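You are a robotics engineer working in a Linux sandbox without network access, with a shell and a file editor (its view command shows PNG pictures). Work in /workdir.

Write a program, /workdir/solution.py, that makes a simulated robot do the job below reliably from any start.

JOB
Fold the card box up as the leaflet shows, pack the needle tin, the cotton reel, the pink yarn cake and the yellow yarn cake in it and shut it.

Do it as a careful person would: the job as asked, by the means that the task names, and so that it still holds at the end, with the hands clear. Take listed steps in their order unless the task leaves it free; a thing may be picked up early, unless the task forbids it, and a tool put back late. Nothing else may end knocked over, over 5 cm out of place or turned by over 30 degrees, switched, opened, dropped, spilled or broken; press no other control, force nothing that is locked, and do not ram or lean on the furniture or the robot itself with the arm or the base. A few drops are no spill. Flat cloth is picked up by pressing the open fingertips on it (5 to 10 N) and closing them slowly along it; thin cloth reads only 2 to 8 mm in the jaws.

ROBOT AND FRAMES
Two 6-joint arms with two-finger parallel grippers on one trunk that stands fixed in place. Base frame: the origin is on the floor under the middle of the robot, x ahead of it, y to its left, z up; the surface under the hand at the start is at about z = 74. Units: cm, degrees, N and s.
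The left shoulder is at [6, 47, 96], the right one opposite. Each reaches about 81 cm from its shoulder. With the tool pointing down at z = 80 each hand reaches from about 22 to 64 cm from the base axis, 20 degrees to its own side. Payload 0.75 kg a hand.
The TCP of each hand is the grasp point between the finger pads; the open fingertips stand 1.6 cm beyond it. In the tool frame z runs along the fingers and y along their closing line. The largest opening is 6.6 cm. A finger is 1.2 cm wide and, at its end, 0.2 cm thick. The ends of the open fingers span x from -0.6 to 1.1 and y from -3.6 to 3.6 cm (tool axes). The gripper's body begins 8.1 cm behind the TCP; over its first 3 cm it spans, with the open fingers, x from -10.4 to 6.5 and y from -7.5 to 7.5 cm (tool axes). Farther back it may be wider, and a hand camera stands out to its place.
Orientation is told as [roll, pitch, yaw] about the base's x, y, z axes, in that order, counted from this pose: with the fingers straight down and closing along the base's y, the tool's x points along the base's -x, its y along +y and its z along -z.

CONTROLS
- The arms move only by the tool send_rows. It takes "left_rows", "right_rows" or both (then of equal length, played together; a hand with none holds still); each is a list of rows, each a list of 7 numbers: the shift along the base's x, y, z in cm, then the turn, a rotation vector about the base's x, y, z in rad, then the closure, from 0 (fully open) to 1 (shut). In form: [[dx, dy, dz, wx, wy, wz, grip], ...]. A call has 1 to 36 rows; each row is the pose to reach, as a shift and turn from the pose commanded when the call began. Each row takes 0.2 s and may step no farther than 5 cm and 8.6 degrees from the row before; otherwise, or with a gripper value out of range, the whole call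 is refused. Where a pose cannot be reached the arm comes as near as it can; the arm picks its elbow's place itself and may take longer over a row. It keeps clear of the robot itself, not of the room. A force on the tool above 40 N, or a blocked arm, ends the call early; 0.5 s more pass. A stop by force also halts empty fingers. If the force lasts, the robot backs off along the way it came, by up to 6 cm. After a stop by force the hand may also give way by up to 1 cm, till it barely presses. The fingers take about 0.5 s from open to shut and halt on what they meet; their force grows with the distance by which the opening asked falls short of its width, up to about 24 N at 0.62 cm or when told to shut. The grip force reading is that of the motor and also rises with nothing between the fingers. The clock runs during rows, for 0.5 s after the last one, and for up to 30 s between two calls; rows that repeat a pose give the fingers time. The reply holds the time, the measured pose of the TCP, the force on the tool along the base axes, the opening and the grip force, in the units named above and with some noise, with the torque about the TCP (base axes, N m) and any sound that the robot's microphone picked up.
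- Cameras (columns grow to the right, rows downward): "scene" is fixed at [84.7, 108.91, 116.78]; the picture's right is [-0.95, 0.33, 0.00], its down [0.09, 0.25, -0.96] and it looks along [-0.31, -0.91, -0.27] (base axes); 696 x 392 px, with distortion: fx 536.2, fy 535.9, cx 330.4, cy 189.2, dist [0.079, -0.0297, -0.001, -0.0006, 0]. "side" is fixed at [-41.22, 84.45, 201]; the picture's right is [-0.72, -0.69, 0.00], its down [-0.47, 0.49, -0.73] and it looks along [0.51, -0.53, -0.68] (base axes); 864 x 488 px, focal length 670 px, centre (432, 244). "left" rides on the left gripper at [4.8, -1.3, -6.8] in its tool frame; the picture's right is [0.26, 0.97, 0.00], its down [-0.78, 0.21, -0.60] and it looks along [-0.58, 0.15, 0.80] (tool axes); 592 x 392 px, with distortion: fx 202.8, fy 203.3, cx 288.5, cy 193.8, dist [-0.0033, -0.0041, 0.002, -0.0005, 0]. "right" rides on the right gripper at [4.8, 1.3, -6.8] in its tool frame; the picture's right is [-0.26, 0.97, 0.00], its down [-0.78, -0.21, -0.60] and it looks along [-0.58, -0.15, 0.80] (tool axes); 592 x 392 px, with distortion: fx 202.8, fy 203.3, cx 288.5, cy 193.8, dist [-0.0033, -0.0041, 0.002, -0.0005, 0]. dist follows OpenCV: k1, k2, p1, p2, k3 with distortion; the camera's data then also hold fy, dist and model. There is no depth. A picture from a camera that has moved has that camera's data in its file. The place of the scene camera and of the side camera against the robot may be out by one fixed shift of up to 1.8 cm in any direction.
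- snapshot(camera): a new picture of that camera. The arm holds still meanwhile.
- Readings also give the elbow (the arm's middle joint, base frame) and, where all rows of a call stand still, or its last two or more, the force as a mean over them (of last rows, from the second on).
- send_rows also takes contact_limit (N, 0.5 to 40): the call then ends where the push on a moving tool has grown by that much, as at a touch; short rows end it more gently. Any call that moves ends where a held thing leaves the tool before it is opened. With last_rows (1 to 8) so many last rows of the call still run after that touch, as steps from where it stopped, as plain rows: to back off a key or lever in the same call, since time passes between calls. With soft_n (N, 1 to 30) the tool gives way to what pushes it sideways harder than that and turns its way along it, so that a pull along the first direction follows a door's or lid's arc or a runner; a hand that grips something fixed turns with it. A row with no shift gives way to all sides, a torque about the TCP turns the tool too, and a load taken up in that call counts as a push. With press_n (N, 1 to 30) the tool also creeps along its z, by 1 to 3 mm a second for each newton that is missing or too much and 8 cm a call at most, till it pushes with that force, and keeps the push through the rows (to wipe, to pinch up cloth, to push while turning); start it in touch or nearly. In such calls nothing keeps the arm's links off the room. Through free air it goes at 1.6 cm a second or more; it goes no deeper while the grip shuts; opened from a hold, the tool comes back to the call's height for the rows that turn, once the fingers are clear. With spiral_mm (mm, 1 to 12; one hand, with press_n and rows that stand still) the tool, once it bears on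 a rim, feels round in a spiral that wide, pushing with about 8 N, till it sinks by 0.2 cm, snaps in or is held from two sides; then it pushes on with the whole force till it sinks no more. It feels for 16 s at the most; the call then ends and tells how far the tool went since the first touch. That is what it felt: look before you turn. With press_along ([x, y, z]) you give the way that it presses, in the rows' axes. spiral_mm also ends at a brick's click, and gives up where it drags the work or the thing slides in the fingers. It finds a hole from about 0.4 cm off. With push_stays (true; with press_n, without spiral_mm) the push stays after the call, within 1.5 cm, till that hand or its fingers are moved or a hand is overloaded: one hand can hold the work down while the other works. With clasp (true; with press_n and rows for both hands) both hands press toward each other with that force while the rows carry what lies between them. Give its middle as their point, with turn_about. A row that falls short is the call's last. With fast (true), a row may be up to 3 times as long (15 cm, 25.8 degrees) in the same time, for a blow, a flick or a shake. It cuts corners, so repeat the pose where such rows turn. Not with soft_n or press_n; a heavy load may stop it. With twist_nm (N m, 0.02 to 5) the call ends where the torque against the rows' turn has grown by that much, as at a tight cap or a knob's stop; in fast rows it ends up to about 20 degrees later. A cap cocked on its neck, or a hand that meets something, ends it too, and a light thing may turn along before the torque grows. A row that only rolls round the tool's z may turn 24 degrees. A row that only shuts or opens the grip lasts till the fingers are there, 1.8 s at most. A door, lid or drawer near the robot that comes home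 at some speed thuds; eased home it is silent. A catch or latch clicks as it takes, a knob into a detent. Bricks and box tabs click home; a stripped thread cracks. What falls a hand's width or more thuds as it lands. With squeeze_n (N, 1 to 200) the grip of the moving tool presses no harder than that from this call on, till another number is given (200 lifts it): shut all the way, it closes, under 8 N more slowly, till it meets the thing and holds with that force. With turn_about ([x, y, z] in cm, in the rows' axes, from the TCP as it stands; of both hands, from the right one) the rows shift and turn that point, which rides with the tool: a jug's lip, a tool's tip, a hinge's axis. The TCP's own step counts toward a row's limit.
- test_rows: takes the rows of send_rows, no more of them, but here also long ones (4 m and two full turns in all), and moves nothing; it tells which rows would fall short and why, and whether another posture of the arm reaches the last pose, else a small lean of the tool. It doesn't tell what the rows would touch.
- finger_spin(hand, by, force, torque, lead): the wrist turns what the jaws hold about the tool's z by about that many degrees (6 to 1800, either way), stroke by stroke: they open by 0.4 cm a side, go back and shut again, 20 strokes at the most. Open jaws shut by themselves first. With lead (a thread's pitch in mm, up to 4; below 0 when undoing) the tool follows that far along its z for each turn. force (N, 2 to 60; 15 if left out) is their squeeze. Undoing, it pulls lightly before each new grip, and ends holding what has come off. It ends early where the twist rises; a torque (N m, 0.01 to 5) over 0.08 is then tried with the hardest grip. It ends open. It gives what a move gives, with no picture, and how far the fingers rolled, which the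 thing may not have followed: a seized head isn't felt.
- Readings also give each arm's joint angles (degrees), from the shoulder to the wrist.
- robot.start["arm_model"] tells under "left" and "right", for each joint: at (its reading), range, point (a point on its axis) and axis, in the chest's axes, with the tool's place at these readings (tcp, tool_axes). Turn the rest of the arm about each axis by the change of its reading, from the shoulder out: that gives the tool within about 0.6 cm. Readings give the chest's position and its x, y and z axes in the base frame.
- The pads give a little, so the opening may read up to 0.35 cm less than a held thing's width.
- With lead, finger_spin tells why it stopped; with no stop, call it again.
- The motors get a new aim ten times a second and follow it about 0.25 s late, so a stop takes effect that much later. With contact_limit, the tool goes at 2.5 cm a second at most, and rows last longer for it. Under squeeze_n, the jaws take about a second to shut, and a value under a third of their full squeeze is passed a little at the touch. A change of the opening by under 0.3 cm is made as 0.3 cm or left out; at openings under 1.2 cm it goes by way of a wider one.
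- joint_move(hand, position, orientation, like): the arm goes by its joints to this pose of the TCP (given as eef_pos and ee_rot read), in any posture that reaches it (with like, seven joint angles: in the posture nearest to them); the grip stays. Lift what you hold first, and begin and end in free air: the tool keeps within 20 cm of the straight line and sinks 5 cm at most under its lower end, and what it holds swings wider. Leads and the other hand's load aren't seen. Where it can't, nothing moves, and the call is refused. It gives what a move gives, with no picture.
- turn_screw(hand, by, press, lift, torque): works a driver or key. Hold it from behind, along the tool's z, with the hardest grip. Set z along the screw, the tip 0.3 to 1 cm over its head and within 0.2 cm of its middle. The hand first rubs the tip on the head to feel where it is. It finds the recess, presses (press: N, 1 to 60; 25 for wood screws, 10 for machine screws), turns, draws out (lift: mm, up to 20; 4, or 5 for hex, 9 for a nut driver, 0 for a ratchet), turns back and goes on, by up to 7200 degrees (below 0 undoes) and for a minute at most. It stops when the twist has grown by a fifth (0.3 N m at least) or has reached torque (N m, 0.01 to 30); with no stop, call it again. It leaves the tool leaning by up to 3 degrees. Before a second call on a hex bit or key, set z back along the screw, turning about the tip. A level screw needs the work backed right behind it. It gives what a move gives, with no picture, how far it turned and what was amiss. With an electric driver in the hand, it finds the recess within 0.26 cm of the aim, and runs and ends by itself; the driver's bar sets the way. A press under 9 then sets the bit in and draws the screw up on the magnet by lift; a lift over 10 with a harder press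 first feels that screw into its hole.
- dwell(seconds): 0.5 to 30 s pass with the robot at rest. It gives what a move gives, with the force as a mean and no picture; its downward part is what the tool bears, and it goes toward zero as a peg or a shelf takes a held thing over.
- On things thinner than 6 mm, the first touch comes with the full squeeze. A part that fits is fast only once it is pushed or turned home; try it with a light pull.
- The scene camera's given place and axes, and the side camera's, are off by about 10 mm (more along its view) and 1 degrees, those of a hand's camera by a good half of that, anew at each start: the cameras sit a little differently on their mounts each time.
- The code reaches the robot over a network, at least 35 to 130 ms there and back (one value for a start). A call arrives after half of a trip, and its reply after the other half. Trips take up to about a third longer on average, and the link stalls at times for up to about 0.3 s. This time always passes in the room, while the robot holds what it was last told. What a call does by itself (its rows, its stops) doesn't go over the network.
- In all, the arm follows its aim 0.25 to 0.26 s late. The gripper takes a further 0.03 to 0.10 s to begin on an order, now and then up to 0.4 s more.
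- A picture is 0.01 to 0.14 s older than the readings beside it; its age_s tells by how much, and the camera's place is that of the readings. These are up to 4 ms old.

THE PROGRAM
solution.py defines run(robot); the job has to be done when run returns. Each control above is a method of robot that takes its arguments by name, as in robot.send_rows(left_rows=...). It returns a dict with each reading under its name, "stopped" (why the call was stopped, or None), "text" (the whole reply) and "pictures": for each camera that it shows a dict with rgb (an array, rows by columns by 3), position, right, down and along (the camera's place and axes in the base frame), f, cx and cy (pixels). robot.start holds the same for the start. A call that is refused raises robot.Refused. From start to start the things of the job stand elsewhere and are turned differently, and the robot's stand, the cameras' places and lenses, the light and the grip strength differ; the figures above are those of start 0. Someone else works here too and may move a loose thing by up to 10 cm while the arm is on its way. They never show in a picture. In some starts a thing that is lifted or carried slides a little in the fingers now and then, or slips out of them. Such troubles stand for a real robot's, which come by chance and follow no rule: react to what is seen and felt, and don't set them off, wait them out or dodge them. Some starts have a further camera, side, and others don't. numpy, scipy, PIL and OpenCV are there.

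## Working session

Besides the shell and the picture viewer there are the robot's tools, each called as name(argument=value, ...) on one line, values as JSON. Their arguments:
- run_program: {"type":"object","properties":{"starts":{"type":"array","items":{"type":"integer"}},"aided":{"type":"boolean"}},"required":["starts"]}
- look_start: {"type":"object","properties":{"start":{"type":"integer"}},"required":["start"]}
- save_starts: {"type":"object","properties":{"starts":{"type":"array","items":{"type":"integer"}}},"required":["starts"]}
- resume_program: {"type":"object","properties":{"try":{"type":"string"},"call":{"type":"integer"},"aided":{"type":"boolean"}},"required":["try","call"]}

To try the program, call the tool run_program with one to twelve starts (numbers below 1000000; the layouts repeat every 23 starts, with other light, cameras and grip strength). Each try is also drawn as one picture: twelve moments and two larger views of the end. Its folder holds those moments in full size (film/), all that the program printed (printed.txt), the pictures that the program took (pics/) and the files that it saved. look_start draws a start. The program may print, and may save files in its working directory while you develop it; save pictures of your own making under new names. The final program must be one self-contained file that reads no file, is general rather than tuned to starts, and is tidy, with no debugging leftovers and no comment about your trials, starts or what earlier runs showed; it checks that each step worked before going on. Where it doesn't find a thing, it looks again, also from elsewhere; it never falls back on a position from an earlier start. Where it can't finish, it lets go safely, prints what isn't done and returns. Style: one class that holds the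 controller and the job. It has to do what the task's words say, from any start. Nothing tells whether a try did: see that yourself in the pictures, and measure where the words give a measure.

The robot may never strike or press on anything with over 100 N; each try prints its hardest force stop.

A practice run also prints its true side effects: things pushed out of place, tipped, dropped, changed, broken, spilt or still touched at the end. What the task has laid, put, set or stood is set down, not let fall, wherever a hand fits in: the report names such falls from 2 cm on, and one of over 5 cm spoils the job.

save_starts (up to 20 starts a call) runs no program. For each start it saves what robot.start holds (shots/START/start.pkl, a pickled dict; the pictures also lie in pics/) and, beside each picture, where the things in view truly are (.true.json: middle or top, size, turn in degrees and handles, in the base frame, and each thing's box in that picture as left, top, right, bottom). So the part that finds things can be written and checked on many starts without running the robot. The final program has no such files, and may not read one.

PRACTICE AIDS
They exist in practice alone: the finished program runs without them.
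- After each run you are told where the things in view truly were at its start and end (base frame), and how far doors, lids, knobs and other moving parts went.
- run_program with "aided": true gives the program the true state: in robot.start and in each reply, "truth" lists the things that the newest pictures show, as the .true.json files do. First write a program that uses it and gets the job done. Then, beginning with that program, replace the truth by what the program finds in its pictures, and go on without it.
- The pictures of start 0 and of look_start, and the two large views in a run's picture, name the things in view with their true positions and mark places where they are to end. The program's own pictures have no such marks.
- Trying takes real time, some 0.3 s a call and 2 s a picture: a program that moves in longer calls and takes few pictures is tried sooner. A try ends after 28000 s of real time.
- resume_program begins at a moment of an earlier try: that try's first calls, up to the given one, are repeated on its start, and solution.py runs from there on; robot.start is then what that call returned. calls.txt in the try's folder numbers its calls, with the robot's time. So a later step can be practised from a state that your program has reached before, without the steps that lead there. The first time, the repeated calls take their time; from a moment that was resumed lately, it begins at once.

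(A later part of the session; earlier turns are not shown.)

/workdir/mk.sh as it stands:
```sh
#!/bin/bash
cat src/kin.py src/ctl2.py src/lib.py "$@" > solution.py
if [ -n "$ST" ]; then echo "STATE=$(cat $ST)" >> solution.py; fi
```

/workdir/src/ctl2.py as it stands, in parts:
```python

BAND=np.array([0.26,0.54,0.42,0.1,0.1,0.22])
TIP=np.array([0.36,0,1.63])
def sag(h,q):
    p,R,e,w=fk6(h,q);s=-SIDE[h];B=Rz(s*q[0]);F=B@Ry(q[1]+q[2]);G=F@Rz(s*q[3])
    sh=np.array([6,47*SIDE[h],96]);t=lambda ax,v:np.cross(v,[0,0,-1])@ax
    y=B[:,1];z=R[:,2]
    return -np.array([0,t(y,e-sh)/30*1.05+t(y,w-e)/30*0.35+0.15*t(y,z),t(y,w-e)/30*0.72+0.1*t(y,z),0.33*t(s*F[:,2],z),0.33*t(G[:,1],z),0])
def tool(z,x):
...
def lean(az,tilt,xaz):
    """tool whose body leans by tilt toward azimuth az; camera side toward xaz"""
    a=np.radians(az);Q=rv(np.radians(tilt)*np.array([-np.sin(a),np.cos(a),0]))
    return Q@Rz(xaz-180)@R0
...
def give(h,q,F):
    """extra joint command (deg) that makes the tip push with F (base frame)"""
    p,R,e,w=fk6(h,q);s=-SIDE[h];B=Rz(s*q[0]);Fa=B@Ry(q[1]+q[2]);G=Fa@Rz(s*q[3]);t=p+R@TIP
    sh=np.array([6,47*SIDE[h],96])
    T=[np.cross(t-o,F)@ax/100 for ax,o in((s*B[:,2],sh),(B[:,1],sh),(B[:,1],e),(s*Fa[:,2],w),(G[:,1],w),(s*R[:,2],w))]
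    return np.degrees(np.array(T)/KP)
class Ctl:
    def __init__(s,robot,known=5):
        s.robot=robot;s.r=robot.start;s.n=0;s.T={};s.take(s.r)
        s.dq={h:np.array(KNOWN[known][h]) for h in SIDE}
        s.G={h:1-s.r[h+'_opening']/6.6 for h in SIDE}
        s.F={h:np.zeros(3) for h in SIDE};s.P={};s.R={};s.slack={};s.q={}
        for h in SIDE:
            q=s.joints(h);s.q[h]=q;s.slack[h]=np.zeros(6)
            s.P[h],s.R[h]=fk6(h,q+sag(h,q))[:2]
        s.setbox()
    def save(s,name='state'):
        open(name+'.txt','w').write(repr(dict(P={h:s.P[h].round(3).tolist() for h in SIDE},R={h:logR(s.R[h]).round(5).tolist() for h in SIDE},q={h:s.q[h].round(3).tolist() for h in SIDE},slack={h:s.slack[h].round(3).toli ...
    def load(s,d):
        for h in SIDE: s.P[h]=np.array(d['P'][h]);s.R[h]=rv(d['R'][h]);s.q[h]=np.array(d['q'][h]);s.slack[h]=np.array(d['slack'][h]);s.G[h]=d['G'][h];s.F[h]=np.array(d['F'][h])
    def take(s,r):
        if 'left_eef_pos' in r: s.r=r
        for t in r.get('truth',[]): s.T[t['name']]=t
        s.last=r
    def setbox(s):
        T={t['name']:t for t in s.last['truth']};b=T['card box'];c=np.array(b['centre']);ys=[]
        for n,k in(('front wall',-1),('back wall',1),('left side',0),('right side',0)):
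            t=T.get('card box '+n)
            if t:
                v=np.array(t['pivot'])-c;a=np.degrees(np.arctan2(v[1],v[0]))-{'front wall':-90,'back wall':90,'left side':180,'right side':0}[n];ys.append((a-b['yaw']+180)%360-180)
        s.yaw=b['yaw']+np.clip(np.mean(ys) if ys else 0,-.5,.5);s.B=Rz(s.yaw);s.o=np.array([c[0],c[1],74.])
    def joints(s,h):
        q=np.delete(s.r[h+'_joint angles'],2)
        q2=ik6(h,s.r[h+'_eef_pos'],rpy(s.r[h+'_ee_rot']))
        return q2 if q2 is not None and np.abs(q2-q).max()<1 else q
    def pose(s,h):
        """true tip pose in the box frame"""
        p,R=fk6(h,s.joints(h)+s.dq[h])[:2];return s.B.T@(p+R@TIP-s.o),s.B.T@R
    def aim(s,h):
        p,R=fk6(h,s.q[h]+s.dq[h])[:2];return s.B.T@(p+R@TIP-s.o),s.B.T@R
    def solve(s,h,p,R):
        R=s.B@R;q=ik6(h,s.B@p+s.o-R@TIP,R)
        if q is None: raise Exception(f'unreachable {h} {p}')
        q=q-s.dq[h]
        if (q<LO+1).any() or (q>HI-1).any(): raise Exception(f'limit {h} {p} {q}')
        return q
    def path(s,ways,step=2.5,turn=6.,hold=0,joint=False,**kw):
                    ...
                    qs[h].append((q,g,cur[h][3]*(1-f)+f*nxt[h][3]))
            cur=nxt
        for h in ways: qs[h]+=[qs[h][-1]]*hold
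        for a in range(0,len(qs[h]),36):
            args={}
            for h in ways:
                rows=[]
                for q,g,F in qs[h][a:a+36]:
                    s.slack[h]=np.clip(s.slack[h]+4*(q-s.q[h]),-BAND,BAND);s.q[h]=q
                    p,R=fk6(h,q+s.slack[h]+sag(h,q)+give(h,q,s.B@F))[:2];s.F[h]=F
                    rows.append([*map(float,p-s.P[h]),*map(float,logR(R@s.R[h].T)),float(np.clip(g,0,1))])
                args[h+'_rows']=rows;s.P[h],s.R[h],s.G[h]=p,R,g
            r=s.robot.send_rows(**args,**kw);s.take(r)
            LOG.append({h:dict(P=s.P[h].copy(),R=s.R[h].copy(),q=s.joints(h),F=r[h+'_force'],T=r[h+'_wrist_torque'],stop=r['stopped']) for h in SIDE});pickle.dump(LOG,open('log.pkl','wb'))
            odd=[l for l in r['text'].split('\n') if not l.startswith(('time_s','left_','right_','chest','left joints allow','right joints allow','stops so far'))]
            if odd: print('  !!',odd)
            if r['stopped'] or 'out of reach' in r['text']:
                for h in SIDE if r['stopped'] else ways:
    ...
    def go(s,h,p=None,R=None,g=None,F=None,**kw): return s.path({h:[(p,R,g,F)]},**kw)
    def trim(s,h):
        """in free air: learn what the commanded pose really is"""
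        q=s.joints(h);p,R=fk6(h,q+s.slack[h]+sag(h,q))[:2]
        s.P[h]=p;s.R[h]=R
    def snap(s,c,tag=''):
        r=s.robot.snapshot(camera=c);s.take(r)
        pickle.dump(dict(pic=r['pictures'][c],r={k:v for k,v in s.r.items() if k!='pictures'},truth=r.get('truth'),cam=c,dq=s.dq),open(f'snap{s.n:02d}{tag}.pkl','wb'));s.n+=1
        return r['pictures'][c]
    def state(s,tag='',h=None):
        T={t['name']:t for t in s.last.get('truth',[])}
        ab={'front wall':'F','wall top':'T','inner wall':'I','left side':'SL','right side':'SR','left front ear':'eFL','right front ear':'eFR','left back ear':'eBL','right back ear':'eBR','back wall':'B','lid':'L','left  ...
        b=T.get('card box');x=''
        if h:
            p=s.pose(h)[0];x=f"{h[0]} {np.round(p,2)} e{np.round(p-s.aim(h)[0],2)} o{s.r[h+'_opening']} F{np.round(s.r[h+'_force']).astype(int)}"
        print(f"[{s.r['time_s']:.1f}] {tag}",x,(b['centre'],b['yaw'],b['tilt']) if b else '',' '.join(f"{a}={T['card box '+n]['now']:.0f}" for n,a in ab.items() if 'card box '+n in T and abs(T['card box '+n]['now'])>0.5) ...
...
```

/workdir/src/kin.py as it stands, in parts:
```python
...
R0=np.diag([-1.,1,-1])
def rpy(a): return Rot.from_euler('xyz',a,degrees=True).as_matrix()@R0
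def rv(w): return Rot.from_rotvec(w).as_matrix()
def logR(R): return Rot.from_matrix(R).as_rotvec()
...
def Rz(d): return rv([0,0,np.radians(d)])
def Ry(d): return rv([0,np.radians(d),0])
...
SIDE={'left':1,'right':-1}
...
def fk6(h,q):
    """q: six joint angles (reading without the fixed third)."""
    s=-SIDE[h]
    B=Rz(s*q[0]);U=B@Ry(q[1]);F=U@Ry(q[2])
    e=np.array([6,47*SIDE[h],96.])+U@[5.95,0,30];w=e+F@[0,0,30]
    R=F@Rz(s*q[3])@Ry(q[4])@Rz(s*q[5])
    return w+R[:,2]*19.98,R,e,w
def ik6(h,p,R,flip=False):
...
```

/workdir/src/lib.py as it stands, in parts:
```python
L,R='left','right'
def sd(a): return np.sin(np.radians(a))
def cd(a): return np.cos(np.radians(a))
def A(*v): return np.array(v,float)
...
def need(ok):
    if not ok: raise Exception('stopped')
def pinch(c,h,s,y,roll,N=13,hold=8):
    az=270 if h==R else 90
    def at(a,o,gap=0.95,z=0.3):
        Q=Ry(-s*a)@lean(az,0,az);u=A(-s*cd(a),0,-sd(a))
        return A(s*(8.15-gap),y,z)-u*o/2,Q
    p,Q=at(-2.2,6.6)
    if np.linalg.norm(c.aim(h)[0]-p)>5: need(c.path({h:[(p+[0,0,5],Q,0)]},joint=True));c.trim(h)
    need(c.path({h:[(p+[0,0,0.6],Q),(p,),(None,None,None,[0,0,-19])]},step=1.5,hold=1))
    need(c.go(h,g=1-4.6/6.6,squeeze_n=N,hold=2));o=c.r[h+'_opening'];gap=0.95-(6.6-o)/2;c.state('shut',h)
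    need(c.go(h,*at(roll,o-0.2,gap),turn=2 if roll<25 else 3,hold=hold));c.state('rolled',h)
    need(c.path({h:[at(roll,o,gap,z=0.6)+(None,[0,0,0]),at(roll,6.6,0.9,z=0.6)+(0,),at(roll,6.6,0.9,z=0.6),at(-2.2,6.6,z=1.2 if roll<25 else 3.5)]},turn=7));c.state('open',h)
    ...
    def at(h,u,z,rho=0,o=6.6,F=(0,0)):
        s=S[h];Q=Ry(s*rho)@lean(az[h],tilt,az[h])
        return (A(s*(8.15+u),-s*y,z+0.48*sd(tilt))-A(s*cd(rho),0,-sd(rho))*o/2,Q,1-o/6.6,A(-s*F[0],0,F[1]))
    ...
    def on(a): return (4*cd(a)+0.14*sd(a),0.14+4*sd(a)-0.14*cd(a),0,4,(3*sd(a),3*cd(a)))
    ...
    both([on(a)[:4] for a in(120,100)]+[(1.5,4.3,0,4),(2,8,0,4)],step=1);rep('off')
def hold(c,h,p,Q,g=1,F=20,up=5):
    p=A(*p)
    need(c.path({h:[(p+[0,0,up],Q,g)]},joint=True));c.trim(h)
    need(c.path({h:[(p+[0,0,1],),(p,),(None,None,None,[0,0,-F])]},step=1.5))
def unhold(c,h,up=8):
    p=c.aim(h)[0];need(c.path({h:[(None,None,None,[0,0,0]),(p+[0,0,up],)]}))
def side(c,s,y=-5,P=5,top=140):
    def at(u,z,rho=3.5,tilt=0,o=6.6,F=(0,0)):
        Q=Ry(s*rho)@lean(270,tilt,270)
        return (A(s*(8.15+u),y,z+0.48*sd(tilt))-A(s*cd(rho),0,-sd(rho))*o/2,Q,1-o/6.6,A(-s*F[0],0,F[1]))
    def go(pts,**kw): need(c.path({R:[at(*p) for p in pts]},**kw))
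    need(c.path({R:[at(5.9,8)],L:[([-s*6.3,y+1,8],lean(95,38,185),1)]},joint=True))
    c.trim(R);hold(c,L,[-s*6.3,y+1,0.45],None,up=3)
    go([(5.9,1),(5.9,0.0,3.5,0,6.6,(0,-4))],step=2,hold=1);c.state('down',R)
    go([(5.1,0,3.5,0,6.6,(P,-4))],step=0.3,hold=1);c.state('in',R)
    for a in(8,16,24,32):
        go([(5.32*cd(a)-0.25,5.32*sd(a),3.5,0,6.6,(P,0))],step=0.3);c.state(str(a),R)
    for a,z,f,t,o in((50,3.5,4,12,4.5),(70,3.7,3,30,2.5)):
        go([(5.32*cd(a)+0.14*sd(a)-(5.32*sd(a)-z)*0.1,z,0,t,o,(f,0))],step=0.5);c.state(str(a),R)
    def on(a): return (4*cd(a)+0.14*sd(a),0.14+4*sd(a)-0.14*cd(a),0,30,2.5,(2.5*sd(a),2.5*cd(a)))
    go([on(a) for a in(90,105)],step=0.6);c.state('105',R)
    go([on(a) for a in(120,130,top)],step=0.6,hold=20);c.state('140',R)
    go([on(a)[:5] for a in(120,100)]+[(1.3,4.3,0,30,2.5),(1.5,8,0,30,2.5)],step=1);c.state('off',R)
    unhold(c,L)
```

run_program(starts=[5], aided=true)

```text
start 5: the program crashed; ended at 32 s after 16 calls; force stops 0; side effects: none; picture: runs/030_start5/film.png
truly, at the start (base frame, cm): card box middle [39.2, -5.4, 74.1], turned 1.0 degrees; needle tin middle [43.2, -33.1, 74.9], turned -23.0 degrees; card box inside top [39.2, -5.3, 74.3], turned 1.0 degrees; cotton reel middle [59.0, -24.3, 75.1], turned -43.0 degrees; pink yarn cake middle [40.4, 35.3, 75.2], turned -104.0 degrees; yellow yarn cake middle [54.2, 32.4, 75.2], turned 89.0 degrees; card box front wall middle [39.4, -16.8, 74.1], turned to -0.0 degrees (shut 90.0, open 0.0); card box wall top middle [39.4, -19.8, 74.1], turned to -0.0 degrees (shut 90.0, open 0.0); card box inner wall middle [39.5, -22.7, 74.1], turned to -0.0 degrees (shut 90.0, open 0.0); card box left front ear middle [28.6, -16.9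, 74.1], turned to -0.0 degrees (shut 90.0, open 0.0); card box right front ear middle [50.2, -16.5, 74.1], turned to -0.0 degrees (shut 90.0, open 0.0); card box left side middle [28.4, -5.6, 74.1], turned to -0.0 degrees (shut 90.0, open 0.0); card box right side middle [50.0, -5.3, 74.1], turned to -0.0 degrees (shut 90.0, open 0.0); card box left lid wing middle [29.1, 16.9, 74.1], turned to 0.0 degrees (shut 90.0, open 0.0); card box lid middle [38.9, 16.7, 74.1], turned to 0.0 degrees (shut 90.0, open 0.0); card box left back ear middle [28.2, 5.6, 74.1], turned to 0.0 degrees (shut 90.0, open 0.0)
truly, at the end (base frame, cm): card box middle [38.4, -6.0, 74.1], turned 0.0 degrees; needle tin middle [43.2, -33.1, 74.9], turned -23.0 degrees; card box inside top [38.4, -5.8, 74.3], turned 0.0 degrees; cotton reel middle [59.0, -24.3, 75.1], turned -43.0 degrees; pink yarn cake middle [40.4, 35.3, 75.2], turned -104.0 degrees; yellow yarn cake middle [54.2, 32.4, 75.2], turned 89.0 degrees; card box right side middle [49.2, -5.9, 74.3], turned to 3.1 degrees (shut 90.0, open 0.0); card box front wall middle [38.5, -17.3, 74.2], turned to 0.4 degrees (shut 90.0, open 0.0); card box left side middle [27.5, -6.0, 74.2], turned to 1.2 degrees (shut 90.0, open 0.0); card box right front ear middle [49.3, -17.1, 74.3], turned to -0.1 degrees (shut 90.0, open 0.0); card box wall top middle [38.5, -20.3, 74.2], turned to -0.0 degrees (shut 90.0, open 0.0); card box left front ear middle [27.7, -17.3, 74.2], turned to 0.1 degrees (shut 90.0, open 0.0); card box inner wall middle [38.5, -23.2, 74.2], turned to -0.0 degrees (shut 90.0, open 0.0); card box back wall middle [38.3, 5.4, 74.1], turned to 0.0 degrees (shut 90.0, open 0.0); card box right back ear middle [49.1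, 5.4, 74.3], turned to -0.1 degrees (shut 90.0, open 0.0); card box left back ear middle [27.5, 5.2, 74.2], turned to 0.3 degrees (shut 90.0, open 0.0)
truly, parts that move: card box front wall turns from 90 (shut) to 0 (open) degrees: -0 at the start, -0 to 0.4 on the way, 0.4 at the end; card box wall top turns from 90 (shut) to 0 (open) degrees: -0 at the start, -0 to -0 on the way, -0 at the end; card box inner wall turns from 90 (shut) to 0 (open) degrees: -0 at the start, -0 to -0 on the way, -0 at the end; card box left front ear turns from 90 (shut) to 0 (open) degrees: -0 at the start, -0 to 0.1 on the way, 0.1 at the end; card box right front ear turns from 90 (shut) to 0 (open) degrees: -0 at the start, -0.1 to -0 on the way, -0.1 at the end; card box left side turns from 90 (shut) to 0 (open) degrees: -0 at the start, -0 to 2.4 on the way, 1.2 at the end; card box right side turns from 90 (shut) to 0 (open) degrees: -0 at the start, -0 to 13.4 on the way, 3.1 at the end; card box left lid wing turns from 90 (shut) to 0 (open) degrees: 0 at the start, 0 to 0 on the way, 0 at the end
[9.7] down r [10.74 -5.02  0.29] e[-0.02 -0.02  0.09] o6.52 F[-3 -2  9] ([39.2, -5.5, 74.1], 1.0, 0) 
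[11.0] in r [10.09 -4.77  0.32] e[0.13 0.23 0.11] o6.59 F[22  9  1] ([39.2, -5.5, 74.1], 1.0, 0) 
[12.4] 8 r [ 9.71 -4.96  0.46] e[-0.16  0.04 -0.48] o6.59 F[21  8 -6] ([38.8, -5.5, 74.1], 0.0, 0) SR=1
[13.6] 16 r [ 9.66 -4.91  1.1 ] e[-0.06  0.09 -0.56] o6.59 F[24 11 -7] ([38.8, -5.5, 74.2], 0.0, 0) SR=7
[14.7] 24 r [ 9.46 -5.07  1.88] e[-0.01 -0.07 -0.48] o6.59 F[26 10 -6] ([38.7, -5.6, 74.3], 0.0, 1) SL=1 SR=11
[15.9] 32 r [ 9.33 -5.12  2.48] e[ 0.21 -0.12 -0.54] o6.59 F[25 10 -6] ([38.7, -5.6, 74.5], 0.0, 2) SL=2 SR=13 B=1
[17.0] 50 r [ 7.5  -3.66  2.79] e[-1.87  1.34 -0.81] o4.47 F[13 12 -5] ([38.1, -5.8, 74.1], 0.0, 0) SL=1 SR=3
[18.4] 70 r [ 7.58 -4.31  3.1 ] e[-1.14  0.69 -0.84] o2.45 F[11  8 -5] ([38.1, -5.9, 74.1], 0.0, 0) SL=1 SR=3
[19.9] 105 r [ 4.95 -4.51  3.41] e[-1.05  0.49 -0.87] o2.45 F[10  7 -5] ([38.1, -5.9, 74.1], 0.0, 0) SL=1 SR=3
[25.7] 140 r [ 3.07 -4.91  2.22] e[-0.85  0.09 -0.84] o2.45 F[ 7  4 -5] ([38.1, -5.9, 74.1], 0.0, 0) SL=1 SR=3
[28.3] off r [ 8.32 -5.03  7.57] e[-0.08 -0.03 -0.67] o2.45 F[ 1  1 -6] ([38.2, -5.9, 74.1], 0.0, 0) SL=1 SR=3
  !! ['stopped in row 5 (left hand): the arm was blocked (arm near the other arm); the commanded pose is now the measured one']
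Traceback (most recent call last):
  File "solution.py", line 227, in run
    side(c,1);c.setbox();side(c,-1);c.setbox()
                         ~~~~^^^^^^
  File "solution.py", line 212, in side
    need(c.path({R:[at(5.9,8)],L:[([-s*6.3,y+1,8],lean(95,38,185),1)]},joint=True))
    ~~~~^^^^^^^^^^^^^^^^^^^^^^^^^^^^^^^^^^^^^^^^^^^^^^^^^^^^^^^^^^^^^^^^^^^^^^^^^^^
  File "solution.py", line 173, in need
    if not ok: raise Exception('stopped')
               ^^^^^^^^^^^^^^^^^^^^^^^^^^
Exception: stopped
```

```bash
cd /workdir; cat kp.py | head -40; cat > src/e11.py <<'E'
def run(robot):
    c=Ctl(robot);rng=np.random.default_rng(1);D=[]
    cur={}
    for i in range(60):
        ways={}
        for h,k in SIDE.items():
            while 1:
                if i%4==0: p=A(rng.uniform(-10,12),k*rng.uniform(9,25)+5,rng.uniform(5,20));Q=lean(90*k+rng.uniform(-60,60),rng.uniform(0,35),90*k+rng.uniform(-10,90)*k)
                else: p=cur[h][0]+rng.normal(size=3)*(0.3 if i%4==3 else 1.2);Q=cur[h][1]
                try: c.solve(h,p,Q);break
                except Exception: pass
            cur[h]=(p,Q);ways[h]=[(p,Q)]
        q0={h:c.q[h].copy() for h in SIDE}
        ok=c.path(ways,joint=i%4==0,step=2.5 if i%2==0 else 0.4)
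        for j in range(2 if i%5==0 else 1):
            if j: c.take(robot.dwell(seconds=2))
            for h in SIDE: D.append(dict(h=h,i=i,j=j,ok=ok,P=c.P[h].copy(),R=c.R[h].copy(),q=c.joints(h),aim=c.q[h].copy(),q0=q0[h],slack=c.slack[h].copy(),e=c.pose(h)[0]-c.aim(h)[0],F=c.r[h+'_force']))
    pickle.dump(D,open('D.pkl','wb'))
    for h in SIDE:
        E=np.array([d['e'] for d in D if d['h']==h]);print(h,E.mean(0),E.std(0),np.abs(E).max(0))
E
./mk.sh src/e11.py
```

```text
import sys,glob
exec(open('src/kin.py').read());exec(open('src/ctl2.py').read())
def jac(h,q):
    p,R=fk6(h,q)[:2];J=np.zeros((6,6))
    for i in range(6):
        d=np.zeros(6);d[i]=1e-3;p2,R2=fk6(h,q+d)[:2]
        J[:3,i]=(p2-p)/100/np.radians(1e-3);J[3:,i]=logR(R2@R.T)/np.radians(1e-3)
    return J
X=[];Y=[]
for f in sys.argv[1:]:
  for l in pickle.load(open(f,'rb')):
    for h in SIDE:
        d=l[h];qc=ik6(h,d['P'],d['R']);q=d['q']
        X.append(qc-q-sag(h,q));Y.append(-jac(h,q).T@np.r_[d['F'],d['T']])
        print(h[0],X[-1],Y[-1])
X=np.array(X);Y=np.array(Y)
for i in range(6):
    for k,h in enumerate(SIDE):
        a=np.polyfit(np.radians(X[k::2,i]),Y[k::2,i],1);print(i,h,a,np.std(np.polyval(a,np.radians(X[k::2,i]))-Y[k::2,i]))
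```

run_program(starts=[5,22], aided=true)

```text
start 5: the program ran to its end; ended at 132 s after 72 calls; force stops 0; side effects: none; picture: runs/031_start5/film.png
truly, at the start (base frame, cm): card box middle [39.2, -5.4, 74.1], turned 1.0 degrees; needle tin middle [43.2, -33.1, 74.9], turned -23.0 degrees; card box inside top [39.2, -5.3, 74.3], turned 1.0 degrees; cotton reel middle [59.0, -24.3, 75.1], turned -43.0 degrees; pink yarn cake middle [40.4, 35.3, 75.2], turned -104.0 degrees; yellow yarn cake middle [54.2, 32.4, 75.2], turned 89.0 degrees; card box front wall middle [39.4, -16.8, 74.1], turned to -0.0 degrees (shut 90.0, open 0.0); card box wall top middle [39.4, -19.8, 74.1], turned to -0.0 degrees (shut 90.0, open 0.0); card box inner wall middle [39.5, -22.7, 74.1], turned to -0.0 degrees (shut 90.0, open 0.0); card box left front ear middle [28.6, -16.9, 74.1], turned to -0.0 degrees (shut 90.0, open 0.0); card box right front ear middle [50.2, -16.5, 74.1], turned to -0.0 degrees (shut 90.0, open 0.0); card box left side middle [28.4, -5.6, 74.1], turned to -0.0 degrees (shut 90.0, open 0.0); card box right side middle [50.0, -5.3, 74.1], turned to -0.0 degrees (shut 90.0, open 0.0); card box left lid wing middle [29.1, 16.9, 74.1], turned to 0.0 degrees (shut 90.0, open 0.0); card box lid middle [38.9, 16.7, 74.1], turned to 0.0 degrees (shut 90.0, open 0.0); card box left back ear middle [28.2, 5.6, 74.1], turned to 0.0 degrees (shut 90.0, open 0.0)
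truly, at the end (base frame, cm): card box middle [39.2, -5.4, 74.1], turned 1.0 degrees; needle tin middle [43.2, -33.1, 74.9], turned -23.0 degrees; card box inside top [39.2, -5.3, 74.3], turned 1.0 degrees; cotton reel middle [59.0, -24.3, 75.1], turned -43.0 degrees; pink yarn cake middle [40.4, 35.3, 75.2], turned -104.0 degrees; yellow yarn cake middle [54.2, 32.4, 75.2], turned 89.0 degrees; card box wall top middle [39.4, -19.8, 74.1], turned to -0.0 degrees (shut 90.0, open 0.0); card box front wall middle [39.4, -16.8, 74.1], turned to -0.0 degrees (shut 90.0, open 0.0); card box inner wall middle [39.5, -22.7, 74.1], turned to -0.0 degrees (shut 90.0, open 0.0); card box right front ear middle [50.2, -16.5, 74.1], turned to -0.0 degrees (shut 90.0, open 0.0); card box left front ear middle [28.6, -16.9, 74.1], turned to -0.0 degrees (shut 90.0, open 0.0); card box lid middle [38.9, 16.7, 74.1], turned to 0.0 degrees (shut 90.0, open 0.0); card box left lid wing middle [29.1, 16.9, 74.1], turned to 0.0 degrees (shut 90.0, open 0.0); card box right side middle [50.0, -5.3, 74.1], turned to -0.0 degrees (shut 90.0, open 0.0); card box back wall middle [39.0, 5.9, 74.1], turned to -0.0 degrees (shut 90.0, open 0.0); card box right lid wing middle [48.6, 17.2, 74.1], turned to 0.0 degrees (shut 90.0, open 0.0)
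truly, parts that move: card box front wall turns from 90 (shut) to 0 (open) degrees: -0 at the start, -0 to -0 on the way, -0 at the end; card box wall top turns from 90 (shut) to 0 (open) degrees: -0 at the start, -0 to -0 on the way, -0 at the end; card box inner wall turns from 90 (shut) to 0 (open) degrees: -0 at the start, -0 to -0 on the way, -0 at the end; card box left front ear turns from 90 (shut) to 0 (open) degrees: -0 at the start, -0 to -0 on the way, -0 at the end; card box right front ear turns from 90 (shut) to 0 (open) degrees: -0 at the start, -0 to -0 on the way, -0 at the end; card box left side turns from 90 (shut) to 0 (open) degrees: -0 at the start, -0 to -0 on the way, -0 at the end; card box right side turns from 90 (shut) to 0 (open) degrees: -0 at the start, -0 to -0 on the way, -0 at the end; card box left lid wing turns from 90 (shut) to 0 (open) degrees: 0 at the start, 0 to 0 on the way, 0 at the end
left [-0.01  0.04 -0.1 ] [0.05 0.08 0.12] [0.19 0.22 0.33]
right [-0.02 -0.05 -0.13] [0.06 0.05 0.11] [0.23 0.16 0.4 ]

start 22: the program ran to its end; ended at 141 s after 72 calls; force stops 0; side effects: none; picture: runs/031_start22/film.png
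truly, at the start (base frame, cm): card box middle [37.8, -3.7, 74.1], turned 6.0 degrees; needle tin middle [51.7, -31.6, 74.9], turned 37.0 degrees; card box inside top [37.8, -3.5, 74.3], turned 6.0 degrees; cotton reel middle [25.4, -32.7, 75.1], turned 152.0 degrees; pink yarn cake middle [54.2, 33.6, 75.2], turned -103.0 degrees; yellow yarn cake middle [45.9, 42.2, 75.2], turned -101.0 degrees; card box lid middle [35.4, 18.3, 74.1], turned to 0.0 degrees (shut 90.0, open 0.0); card box back wall middle [36.6, 7.6, 74.1], turned to -0.0 degrees (shut 90.0, open 0.0); card box left lid wing middle [25.7, 17.6, 74.1], turned to 0.0 degrees (shut 90.0, open 0.0); card box left back ear middle [25.9, 6.4, 74.1], turned to 0.0 degrees (shut 90.0, open 0.0); card box right lid wing middle [45.1, 19.7, 74.1], turned to 0.0 degrees (shut 90.0, open 0.0); card box right back ear middle [47.3, 8.7, 74.1], turned to 0.0 degrees (shut 90.0, open 0.0); card box left side middle [27.1, -4.8, 74.1], turned to -0.0 degrees (shut 90.0, open 0.0); card box lid flap middle [34.3, 28.6, 74.1], turned to 0.0 degrees (shut 90.0, open 0.0); card box left front ear middle [28.3, -16.0, 74.1], turned to -0.0 degrees (shut 90.0, open 0.0); card box front wall middle [39.1, -14.9, 74.1], turned to -0.0 degrees (shut 90.0, open 0.0)
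truly, at the end (base frame, cm): card box middle [37.8, -3.7, 74.1], turned 6.0 degrees; needle tin middle [51.7, -31.6, 74.9], turned 37.0 degrees; card box inside top [37.8, -3.5, 74.3], turned 6.0 degrees; cotton reel middle [25.4, -32.7, 75.1], turned 152.0 degrees; pink yarn cake middle [54.2, 33.6, 75.2], turned -103.0 degrees; yellow yarn cake middle [45.9, 42.2, 75.2], turned -101.0 degrees; card box wall top middle [39.4, -17.9, 74.1], turned to -0.0 degrees (shut 90.0, open 0.0); card box front wall middle [39.1, -14.9, 74.1], turned to -0.0 degrees (shut 90.0, open 0.0); card box inner wall middle [39.7, -20.8, 74.1], turned to -0.0 degrees (shut 90.0, open 0.0); card box right front ear middle [49.8, -13.7, 74.1], turned to -0.0 degrees (shut 90.0, open 0.0); card box left front ear middle [28.3, -16.0, 74.1], turned to -0.0 degrees (shut 90.0, open 0.0); card box lid middle [35.4, 18.3, 74.1], turned to 0.0 degrees (shut 90.0, open 0.0); card box left lid wing middle [25.7, 17.6, 74.1], turned to 0.0 degrees (shut 90.0, open 0.0); card box right side middle [48.6, -2.5, 74.1], turned to -0.0 degrees (shut 90.0, open 0.0); card box back wall middle [36.6, 7.6, 74.1], turned to -0.0 degrees (shut 90.0, open 0.0); card box right lid wing middle [45.1, 19.7, 74.1], turned to 0.0 degrees (shut 90.0, open 0.0)
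truly, parts that move: card box lid turns from 90 (shut) to 0 (open) degrees: 0 at the start, 0 to 0 on the way, 0 at the end; card box back wall turns from 90 (shut) to 0 (open) degrees: -0 at the start, -0 to -0 on the way, -0 at the end; card box left lid wing turns from 90 (shut) to 0 (open) degrees: 0 at the start, 0 to 0 on the way, 0 at the end; card box left back ear turns from 90 (shut) to 0 (open) degrees: 0 at the start, 0 to 0 on the way, 0 at the end; card box right lid wing turns from 90 (shut) to 0 (open) degrees: 0 at the start, 0 to 0 on the way, 0 at the end; card box right back ear turns from 90 (shut) to 0 (open) degrees: 0 at the start, 0 to 0 on the way, 0 at the end; card box left side turns from 90 (shut) to 0 (open) degrees: -0 at the start, -0 to -0 on the way, -0 at the end; card box lid flap turns from 90 (shut) to 0 (open) degrees: 0 at the start, 0 to 0 on the way, 0 at the end
left [-0.    0.07 -0.12] [0.08 0.09 0.11] [0.2  0.31 0.38]
right [ 0.   -0.02 -0.21] [0.07 0.06 0.12] [0.19 0.19 0.53]
```

```bash
cd /workdir; cat > fit.py <<'E'
exec(open('src/kin.py').read());exec(open('src/ctl2.py').read())
for st in(5,22):
  D=pickle.load(open(f'runs/031_start{st}/D.pkl','rb'))
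  for h in SIDE:
    d=[x for x in D if x['h']==h and x['j']==0]
    res=np.array([ik6(h,x['P'],x['R'])-x['q'] for x in d]);sg=np.array([sag(h,x['q']) for x in d]);sl=np.array([x['slack'] for x in d]);mv=np.array([x['aim']-x['q0'] for x in d])
    for j in range(6):
        ok=np.abs(sl[:,j])>BAND[j]*0.99
        X=np.column_stack([np.ones(len(d)),sg[:,j] if 0<j<5 else 0*sg[:,j],np.sign(sl[:,j]),np.sign(sl[:,j])*np.abs(sg[:,j])])
        c=np.linalg.lstsq(X[ok],res[ok,j],rcond=None)[0];r=res[:,j]-X@c
        e=np.array([x['q']-x['aim'] for x in d])[:,j]
        print(st,h[0],j,c,'rms %.3f'%r[ok].std(),'sag %.2f..%.2f'%(sg[:,j].min(),sg[:,j].max()),'err %.2f %.2f'%(e.mean(),e.std()), 'fast/slow',np.mean((r*np.sign(sl[:,j]))[::2][ok[::2]]).round(2),np.mean((r*np.sign(sl[:,j]))[1::2][ok[1::2]]).round(2))
    dw=[(x['q']-y['q'])*np.sign(x['slack']) for x in D for y in D if x['h']==y['h']==h and x['i']==y['i'] and x['j']==1 and y['j']==0]
    print('creep',np.mean(dw,0))
E
python3 fit.py
```

```text
5 l 0 [-0.05  0.    0.22  0.  ] rms 0.110 sag -0.00..-0.00 err 0.06 0.12 fast/slow -0.01 0.01
5 l 1 [-0.19  0.9   0.28  0.49] rms 0.157 sag -1.12..-0.34 err 0.03 0.25 fast/slow 0.02 -0.02
5 l 2 [-0.11  1.05  0.49 -0.  ] rms 0.269 sag -0.73..-0.53 err 0.17 0.27 fast/slow 0.05 -0.06
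5 l 3 [0.22 0.55 0.05 0.81] rms 0.186 sag -0.03..0.14 err -0.20 0.19 fast/slow 0.03 -0.04
5 l 4 [0.16 0.07 0.08 0.43] rms 0.292 sag -0.12..0.06 err -0.18 0.29 fast/slow 0.04 -0.04
5 l 5 [-0.13  0.    0.22  0.  ] rms 0.278 sag -0.00..-0.00 err 0.13 0.28 fast/slow 0.08 -0.08
creep [0.02 0.05 0.1  0.01 0.05 0.02]
5 r 0 [-0.06  0.    0.23  0.  ] rms 0.093 sag -0.00..-0.00 err 0.06 0.10 fast/slow -0.02 0.02
5 r 1 [-0.33  0.79  0.3   0.47] rms 0.088 sag -1.15..-0.43 err 0.11 0.19 fast/slow 0.02 -0.03
5 r 2 [0.03 1.19 0.47 0.  ] rms 0.168 sag -0.70..-0.46 err 0.07 0.18 fast/slow 0.04 -0.04
5 r 3 [ 0.39 -0.59  0.13 -0.09] rms 0.285 sag -0.01..0.15 err -0.27 0.29 fast/slow -0.05 0.06
5 r 4 [0.09 0.91 0.09 0.46] rms 0.202 sag -0.16..0.11 err -0.10 0.20 fast/slow 0.02 -0.02
5 r 5 [-0.24  0.    0.25  0.  ] rms 0.331 sag -0.00..-0.00 err 0.25 0.33 fast/slow 0.02 -0.02
creep [ 0.01  0.07  0.12 -0.03  0.05  0.01]
22 l 0 [-0.04  0.    0.29  0.  ] rms 0.160 sag -0.00..-0.00 err 0.04 0.16 fast/slow 0.01 -0.01
22 l 1 [-0.23  0.84  0.37  0.39] rms 0.147 sag -0.99..-0.25 err 0.06 0.21 fast/slow -0.01 0.01
22 l 2 [-0.14  1.02 -0.2   1.02] rms 0.191 sag -0.72..-0.50 err 0.17 0.20 fast/slow 0.04 -0.04
22 l 3 [0.25 1.22 0.05 0.79] rms 0.230 sag -0.05..0.13 err -0.27 0.23 fast/slow 0.02 -0.03
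22 l 4 [ 0.14 -0.9   0.06  0.97] rms 0.222 sag -0.12..0.06 err -0.18 0.24 fast/slow 0.04 -0.04
22 l 5 [-0.17  0.    0.24  0.  ] rms 0.321 sag -0.00..-0.00 err 0.18 0.32 fast/slow 0.09 -0.1
creep [0.02 0.07 0.16 0.01 0.1  0.03]
22 r 0 [-0.09  0.    0.23  0.  ] rms 0.093 sag -0.00..-0.00 err 0.09 0.10 fast/slow 0.0 -0.0
22 r 1 [-0.25  1.    0.32  0.36] rms 0.135 sag -1.18..-0.47 err 0.23 0.17 fast/slow 0.03 -0.03
22 r 2 [0.54 1.94 0.2  0.38] rms 0.197 sag -0.71..-0.47 err 0.03 0.20 fast/slow 0.01 -0.01
22 r 3 [0.36 0.4  0.08 0.26] rms 0.218 sag -0.00..0.15 err -0.31 0.22 fast/slow -0.0 0.0
22 r 4 [ 0.2   0.47  0.14 -0.03] rms 0.195 sag -0.14..0.11 err -0.21 0.20 fast/slow 0.03 -0.03
22 r 5 [-0.21  0.    0.3   0.  ] rms 0.285 sag -0.00..-0.00 err 0.23 0.29 fast/slow 0.05 -0.05
creep [0.04 0.07 0.12 0.1  0.05 0.16]
```

```bash
cd /workdir; cat > fit.py <<'E'
exec(open('src/kin.py').read());exec(open('src/ctl2.py').read())
from scipy.optimize import least_squares
S=[]
for st in(5,22):
  D=pickle.load(open(f'runs/031_start{st}/D.pkl','rb'));r0=pickle.load(open(f'shots/{st}/start.pkl','rb'))
  for h in SIDE: S.append((h,[x for x in D if x['h']==h and x['j']==0],r0))
def feats(h,q):
    p,R,e,w=fk6(h,q);s=-SIDE[h];B=Rz(s*q[0]);F=B@Ry(q[1]+q[2]);G=F@Rz(s*q[3]);sh=np.array([6,47*SIDE[h],96]);t=lambda ax,v:-np.cross(v,[0,0,-1])@ax
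    y=B[:,1];z=R[:,2];x=R[:,0]
    return np.array([t(y,e-sh)/30,t(y,w-e)/30,t(y,z),t(y,x),t(s*F[:,2],z),t(s*F[:,2],x),t(G[:,1],z),t(G[:,1],x),t(s*z,x)])
FE=[np.array([feats(h,x['q']) for x in d]) for h,d,_ in S]
def model(v,f,sg):
    g=np.column_stack([0*f[:,0],f[:,:3]@v[:3],f[:,1:3]@v[3:5],f[:,4:6]@v[5:7],f[:,6:8]@v[7:9],f[:,8]*v[9]])
    return g+sg*(v[10:16]+v[16:22]*np.abs(g))
def res(v,full=False):
    out=[]
    for k,(h,d,_) in enumerate(S):
        o=v[22+6*k:28+6*k];Q=rv(np.radians(o[3:]))
        r=np.array([ik6(h,x['P']+o[:3],x['R']@Q)-x['q'] for x in d]);sl=np.array([x['slack'] for x in d]);ok=np.abs(sl)>BAND*.99
        out.append((r-model(v,FE[k],np.sign(sl)))*ok)
    return np.array(out) if full else np.r_[np.ravel(out),0.1*(v[16:22]-0.3)]
v=np.r_[1.05,.35,.15,.72,.1,.33,0,.33,0,0,BAND,np.zeros(6),np.zeros(24)]
v=least_squares(res,v,loss='soft_l1',f_scale=0.1).x
print(v[:10],v[10:16],v[16:22]);print(res(v,True).std(1))
for k,(h,d,r0) in enumerate(S):
    o=v[22+6*k:28+6*k];q=ik6(h,r0[h+'_eef_pos'],rpy(r0[h+'_ee_rot']));P,R=fk6(h,q+sag(h,q))[:2]
    print(h,'off',o,'cmd-read',P+o[:3]-r0[h+'_eef_pos'],'rot',np.degrees(logR(R@rv(np.radians(o[3:]))@R0.T)),r0[h+'_ee_rot'],'dq',ik6(h,P+o[:3],R@rv(np.radians(o[3:])))-q)
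E
python3 fit.py
```

```text
[0.99 0.58 0.31 0.68 0.12 0.53 0.   0.14 0.1  0.09] [0.25 0.23 0.24 0.1  0.11 0.22] [0.3  0.43 0.35 0.16 0.13 1.08]
[[0.1  0.13 0.2  0.16 0.22 0.22]
 [0.09 0.1  0.17 0.19 0.2  0.24]
 [0.16 0.13 0.18 0.21 0.2  0.28]
 [0.09 0.12 0.2  0.19 0.19 0.26]]
left off [-0.03  0.06 -0.02 -0.22  0.08  0.04] cmd-read [ 0.04 -0.03  0.95] rot [ 0.04 -0.07 -0.24] [1.0, 0.8, -0.2] dq [ 0.02 -0.78 -0.71 -0.08  0.2  -0.01]
right off [-0.06 -0.04 -0.03  0.11  0.13  0.04] cmd-read [0.12 0.13 1.05] rot [ 0.2  -0.13  0.26] [-0.8, 0.9, 0.3] dq [ 0.01 -0.92 -0.62  0.01  0.1   0.05]
left off [-0.04  0.07 -0.05 -0.18  0.07  0.01] cmd-read [ 0.03 -0.03  0.97] rot [-0.14 -0.09 -0.22] [0.9, 0.8, -0.2] dq [ 0.01 -0.88 -0.57 -0.06  0.09  0.  ]
right off [-0.04 -0.01 -0.09  0.16  0.12 -0.01] cmd-read [-0.03  0.01  0.94] rot [ 0.11 -0.05  0.32] [-1.1, 0.6, 0.3] dq [ 0.02 -0.8  -0.63  0.03  0.06  0.01]
```

```bash
cd /workdir; python3 - <<'E'
s=open('src/ctl2.py').read()
s=s.replace("BAND=np.array([0.26,0.54,0.42,0.1,0.1,0.22])","BAND=np.array([0.25,0.23,0.24,0.1,0.11,0.22]);GEAR=np.array([0.3,0.42,0.35,0.2,0.2,0.2])")
s=s.replace("return -np.array([0,t(y,e-sh)/30*1.05+t(y,w-e)/30*0.35+0.15*t(y,z),t(y,w-e)/30*0.72+0.1*t(y,z),0.33*t(s*F[:,2],z),0.33*t(G[:,1],z),0])",
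"return -np.array([0,t(y,e-sh)/30*0.99+t(y,w-e)/30*0.58+0.31*t(y,z),t(y,w-e)/30*0.68+0.12*t(y,z),0.53*t(s*F[:,2],z),t(G[:,1],0.14*z+0.1*R[:,0]),0])")
s=s.replace("s.P[h],s.R[h]=fk6(h,q+sag(h,q))[:2]\n        s.setbox()","s.P[h]=np.array(s.r[h+'_eef_pos'])+[0.03,0,0.97];s.R[h]=R0\n        s.setbox()")
s=s.replace("s.slack[h]=np.clip(s.slack[h]+4*(q-s.q[h]),-BAND,BAND);s.q[h]=q\n                    p,R=fk6(h,q+s.slack[h]+sag(h,q)+give(h,q,s.B@F))[:2];s.F[h]=F",
"s.slack[h]=np.clip(s.slack[h]+10*(q-s.q[h]),-1,1);s.q[h]=q;load=sag(h,q)+give(h,q,s.B@F)\n                    p,R=fk6(h,q+load+s.slack[h]*(BAND+GEAR*np.abs(load)))[:2];s.F[h]=F")
i=s.index("    def trim");j=s.index("    def snap")
s=s[:i]+s[j:]
open('src/ctl2.py','w').write(s)
s=open('src/lib.py').read()
s=s[:s.index('def pinch')]+s[s.index('def hold'):]
s=s.replace(";c.trim(h)","").replace("c.trim(R);","")
s=s.replace("[-s*6.3,y+1,8]","[-s*3.5,y+1,8]").replace("[-s*6.3,y+1,0.45]","[-s*3.5,y+1,0.45]").replace("lean(95,38,185)","lean(90,38,90)")
s=s.replace("def at(u,z,rho=3.5,tilt=0,o=6.6,F=(0,0)):","def at(u,z,rho=3.5,tilt=0,o=6.6,F=(0,0),dy=0):").replace("A(s*(8.15+u),y,","A(s*(8.15+u),y+dy,")
s=s.replace("0,30,2.5,(2.5*sd(a),2.5*cd(a)))","0,30,2.5,(2.5*sd(a),2.5*cd(a)),-1.5)").replace("on(a)[:5] for","on(a)[:5]+((0,0),-1.5) for")
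s=s.replace("    unhold(c,L)","    unhold(c,L);need(c.go(L,[0,14,12]))")
open('src/lib.py','w').write(s)
E
cat > src/e10.py <<'E'
def run(robot):
    c=Ctl(robot)
    side(c,1);c.setbox();need(c.go(R,[-10,-6,10]));side(c,-1,y=-1);c.setbox()
    c.snap('side');c.snap(L);c.snap(R);c.state()
    c.save()
E
./mk.sh src/e10.py
```

```text
(no output)
```

run_program(starts=[5], aided=true)

```text
start 5: the program ran to its end; ended at 66 s after 36 calls; force stops 0; side effects: none; picture: runs/032_start5/film.png
truly, at the start (base frame, cm): card box middle [39.2, -5.4, 74.1], turned 1.0 degrees; needle tin middle [43.2, -33.1, 74.9], turned -23.0 degrees; card box inside top [39.2, -5.3, 74.3], turned 1.0 degrees; cotton reel middle [59.0, -24.3, 75.1], turned -43.0 degrees; pink yarn cake middle [40.4, 35.3, 75.2], turned -104.0 degrees; yellow yarn cake middle [54.2, 32.4, 75.2], turned 89.0 degrees; card box front wall middle [39.4, -16.8, 74.1], turned to -0.0 degrees (shut 90.0, open 0.0); card box wall top middle [39.4, -19.8, 74.1], turned to -0.0 degrees (shut 90.0, open 0.0); card box inner wall middle [39.5, -22.7, 74.1], turned to -0.0 degrees (shut 90.0, open 0.0); card box left front ear middle [28.6, -16.9, 74.1], turned to -0.0 degrees (shut 90.0, open 0.0); card box right front ear middle [50.2, -16.5, 74.1], turned to -0.0 degrees (shut 90.0, open 0.0); card box left side middle [28.4, -5.6, 74.1], turned to -0.0 degrees (shut 90.0, open 0.0); card box right side middle [50.0, -5.3, 74.1], turned to -0.0 degrees (shut 90.0, open 0.0); card box left lid wing middle [29.1, 16.9, 74.1], turned to 0.0 degrees (shut 90.0, open 0.0); card box lid middle [38.9, 16.7, 74.1], turned to 0.0 degrees (shut 90.0, open 0.0); card box left back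 ear middle [28.2, 5.6, 74.1], turned to 0.0 degrees (shut 90.0, open 0.0)
truly, at the end (base frame, cm): card box middle [40.2, -5.7, 74.1], turned 3.0 degrees; needle tin middle [43.2, -33.1, 74.9], turned -23.0 degrees; card box inside top [40.2, -5.5, 74.3], turned 3.0 degrees; cotton reel middle [59.0, -24.3, 75.1], turned -43.0 degrees; pink yarn cake middle [40.4, 35.3, 75.2], turned -104.0 degrees; yellow yarn cake middle [54.2, 32.4, 75.2], turned 89.0 degrees; card box left side middle [29.5, -6.3, 74.7], turned to 11.7 degrees (shut 90.0, open 0.0); card box back wall middle [39.5, 5.6, 74.1], turned to 0.0 degrees (shut 90.0, open 0.0); card box left front ear middle [30.2, -17.6, 74.7], turned to 0.2 degrees (shut 90.0, open 0.0); card box left back ear middle [28.8, 4.9, 74.7], turned to 0.1 degrees (shut 90.0, open 0.0); card box lid middle [38.9, 16.4, 74.1], turned to -0.0 degrees (shut 90.0, open 0.0); card box front wall middle [40.9, -17.0, 74.2], turned to 0.4 degrees (shut 90.0, open 0.0); card box right back ear middle [50.3, 6.2, 74.4], turned to 0.1 degrees (shut 90.0, open 0.0); card box left lid wing middle [29.1, 16.2, 74.2], turned to 0.0 degrees (shut 90.0, open 0.0); card box right lid wing middle [48.6, 17.3, 74.2], turned to 0.0 degrees (shut 90.0, open 0.0); card box wall top middle [41.1, -20.0, 74.2], turned to -0.1 degrees (shut 90.0, open 0.0)
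truly, parts that move: card box front wall turns from 90 (shut) to 0 (open) degrees: -0 at the start, -0 to 0.5 on the way, 0.4 at the end; card box wall top turns from 90 (shut) to 0 (open) degrees: -0 at the start, -0.1 to -0 on the way, -0.1 at the end; card box inner wall turns from 90 (shut) to 0 (open) degrees: -0 at the start, -0.1 to -0 on the way, -0.1 at the end; card box left front ear turns from 90 (shut) to 0 (open) degrees: -0 at the start, -0 to 0.2 on the way, 0.2 at the end; card box right front ear turns from 90 (shut) to 0 (open) degrees: -0 at the start, -0 to 0.2 on the way, 0.2 at the end; card box left side turns from 90 (shut) to 0 (open) degrees: -0 at the start, -0 to 27.5 on the way, 11.7 at the end; card box right side turns from 90 (shut) to 0 (open) degrees: -0 at the start, -0 to 22.2 on the way, 5.6 at the end; card box left lid wing turns from 90 (shut) to 0 (open) degrees: 0 at the start, 0 to 0 on the way, 0 at the end
[10.1] down r [10.68 -5.    0.31] e[-0.07  0.    0.11] o6.57 F[-7 -5  7] ([39.2, -5.5, 74.1], 1.0, 0) 
[11.4] in r [10.01 -4.62  0.37] e[0.06 0.38 0.17] o6.59 F[25  9 -3] ([39.1, -5.5, 74.1], 1.0, 0) 
[12.6] 8 r [ 9.63 -4.77  0.99] e[-0.24  0.23  0.05] o6.59 F[15  3 -6] ([38.8, -5.6, 74.1], 1.0, 0) SR=6
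[13.8] 16 r [ 9.56 -4.76  1.58] e[-0.16  0.24 -0.09] o6.59 F[24 10 -8] ([38.7, -5.6, 74.1], 1.0, 0) SR=13
[14.9] 24 r [ 9.28 -4.76  2.44] e[-0.19  0.24  0.07] o6.59 F[26  9 -6] ([38.7, -5.6, 74.1], 1.0, 0) SR=22
[16.1] 32 r [ 7.09 -3.29  2.93] e[-2.03  1.71 -0.09] o6.58 F[19 12 -4] ([38.7, -5.6, 74.1], 1.0, 0) SR=6
[17.2] 50 r [ 8.1  -3.67  3.58] e[-1.27  1.33 -0.02] o4.47 F[12 11 -4] ([38.7, -5.6, 74.1], 1.0, 0) SR=6
[18.6] 70 r [ 8.08 -4.34  3.92] e[-0.64  0.66 -0.02] o2.46 F[12  7 -5] ([38.7, -5.6, 74.1], 1.0, 0) SR=6
[20.4] 105 r [ 4.96 -5.61  4.13] e[-1.04  0.89 -0.15] o2.46 F[11  5 -6] ([38.7, -5.6, 74.1], 1.0, 0) SR=6
[26.1] 140 r [ 3.3  -5.99  2.87] e[-0.63  0.51 -0.19] o2.46 F[ 7  4 -5] ([38.7, -5.6, 74.1], 1.0, 0) SR=6
[28.9] off r [ 8.46 -4.79  8.33] e[0.06 0.21 0.09] o2.46 F[ 1  1 -6] ([38.8, -5.6, 74.1], 1.0, 0) SR=6
[43.2] down r [-10.81  -0.96   0.29] e[-0.06  0.04  0.09] o6.57 F[-1 -1 10] ([38.9, -5.8, 74.1], 1.0, 0) SR=6
[44.6] in r [-9.96 -0.99  0.34] e[-0.01  0.01  0.14] o6.59 F[-18 -10   9] ([38.9, -5.8, 74.1], 1.0, 0) SR=6
[45.7] 8 r [-9.05 -1.31  0.7 ] e[ 0.82 -0.31 -0.24] o6.59 F[-7  3 -8] ([39.8, -5.7, 74.1], 3.0, 0) SL=4 SR=6
[46.9] 16 r [-9.02 -1.37  1.33] e[ 0.7  -0.37 -0.34] o6.59 F[ -7   4 -10] ([39.8, -5.7, 74.1], 3.0, 0) SL=11 SR=6
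[48.0] 24 r [-8.77 -1.43  1.91] e[ 0.69 -0.43 -0.46] o6.59 F[-10   2 -10] ([39.9, -5.7, 74.1], 3.0, 0) SL=18 SR=6
[49.2] 32 r [-8.41 -1.42  2.78] e[ 0.71 -0.42 -0.24] o6.59 F[-8  3 -7] ([39.9, -5.7, 74.1], 4.0, 0) SL=28 SR=6
[50.4] 50 r [-6.76 -2.01  3.83] e[ 2.6  -1.01  0.23] o4.54 F[ 6  9 -5] ([40.4, -5.5, 74.1], 4.0, 0) SL=12 SR=6
[51.8] 70 r [-6.9  -1.51  4.19] e[ 1.82 -0.51  0.25] o2.53 F[ 5  8 -5] ([40.4, -5.5, 74.1], 4.0, 0) SL=12 SR=6
[53.6] 105 r [-4.7  -2.94  4.36] e[ 1.3  -0.44  0.08] o2.53 F[-7 -5  3] ([40.4, -5.5, 74.1], 4.0, 0) SL=12 SR=6
[59.3] 140 r [-3.06 -2.85  3.08] e[ 0.87 -0.35  0.02] o2.53 F[-5 -5  2] ([40.4, -5.5, 74.1], 4.0, 0) SL=12 SR=6
[62.1] off r [-8.25 -0.8   8.29] e[0.15 0.2  0.05] o2.53 F[ 1  0 -5] ([40.4, -5.5, 74.1], 4.0, 0) SL=12 SR=6
[66.0]   ([40.2, -5.7, 74.1], 3.0, 0) SL=12
```

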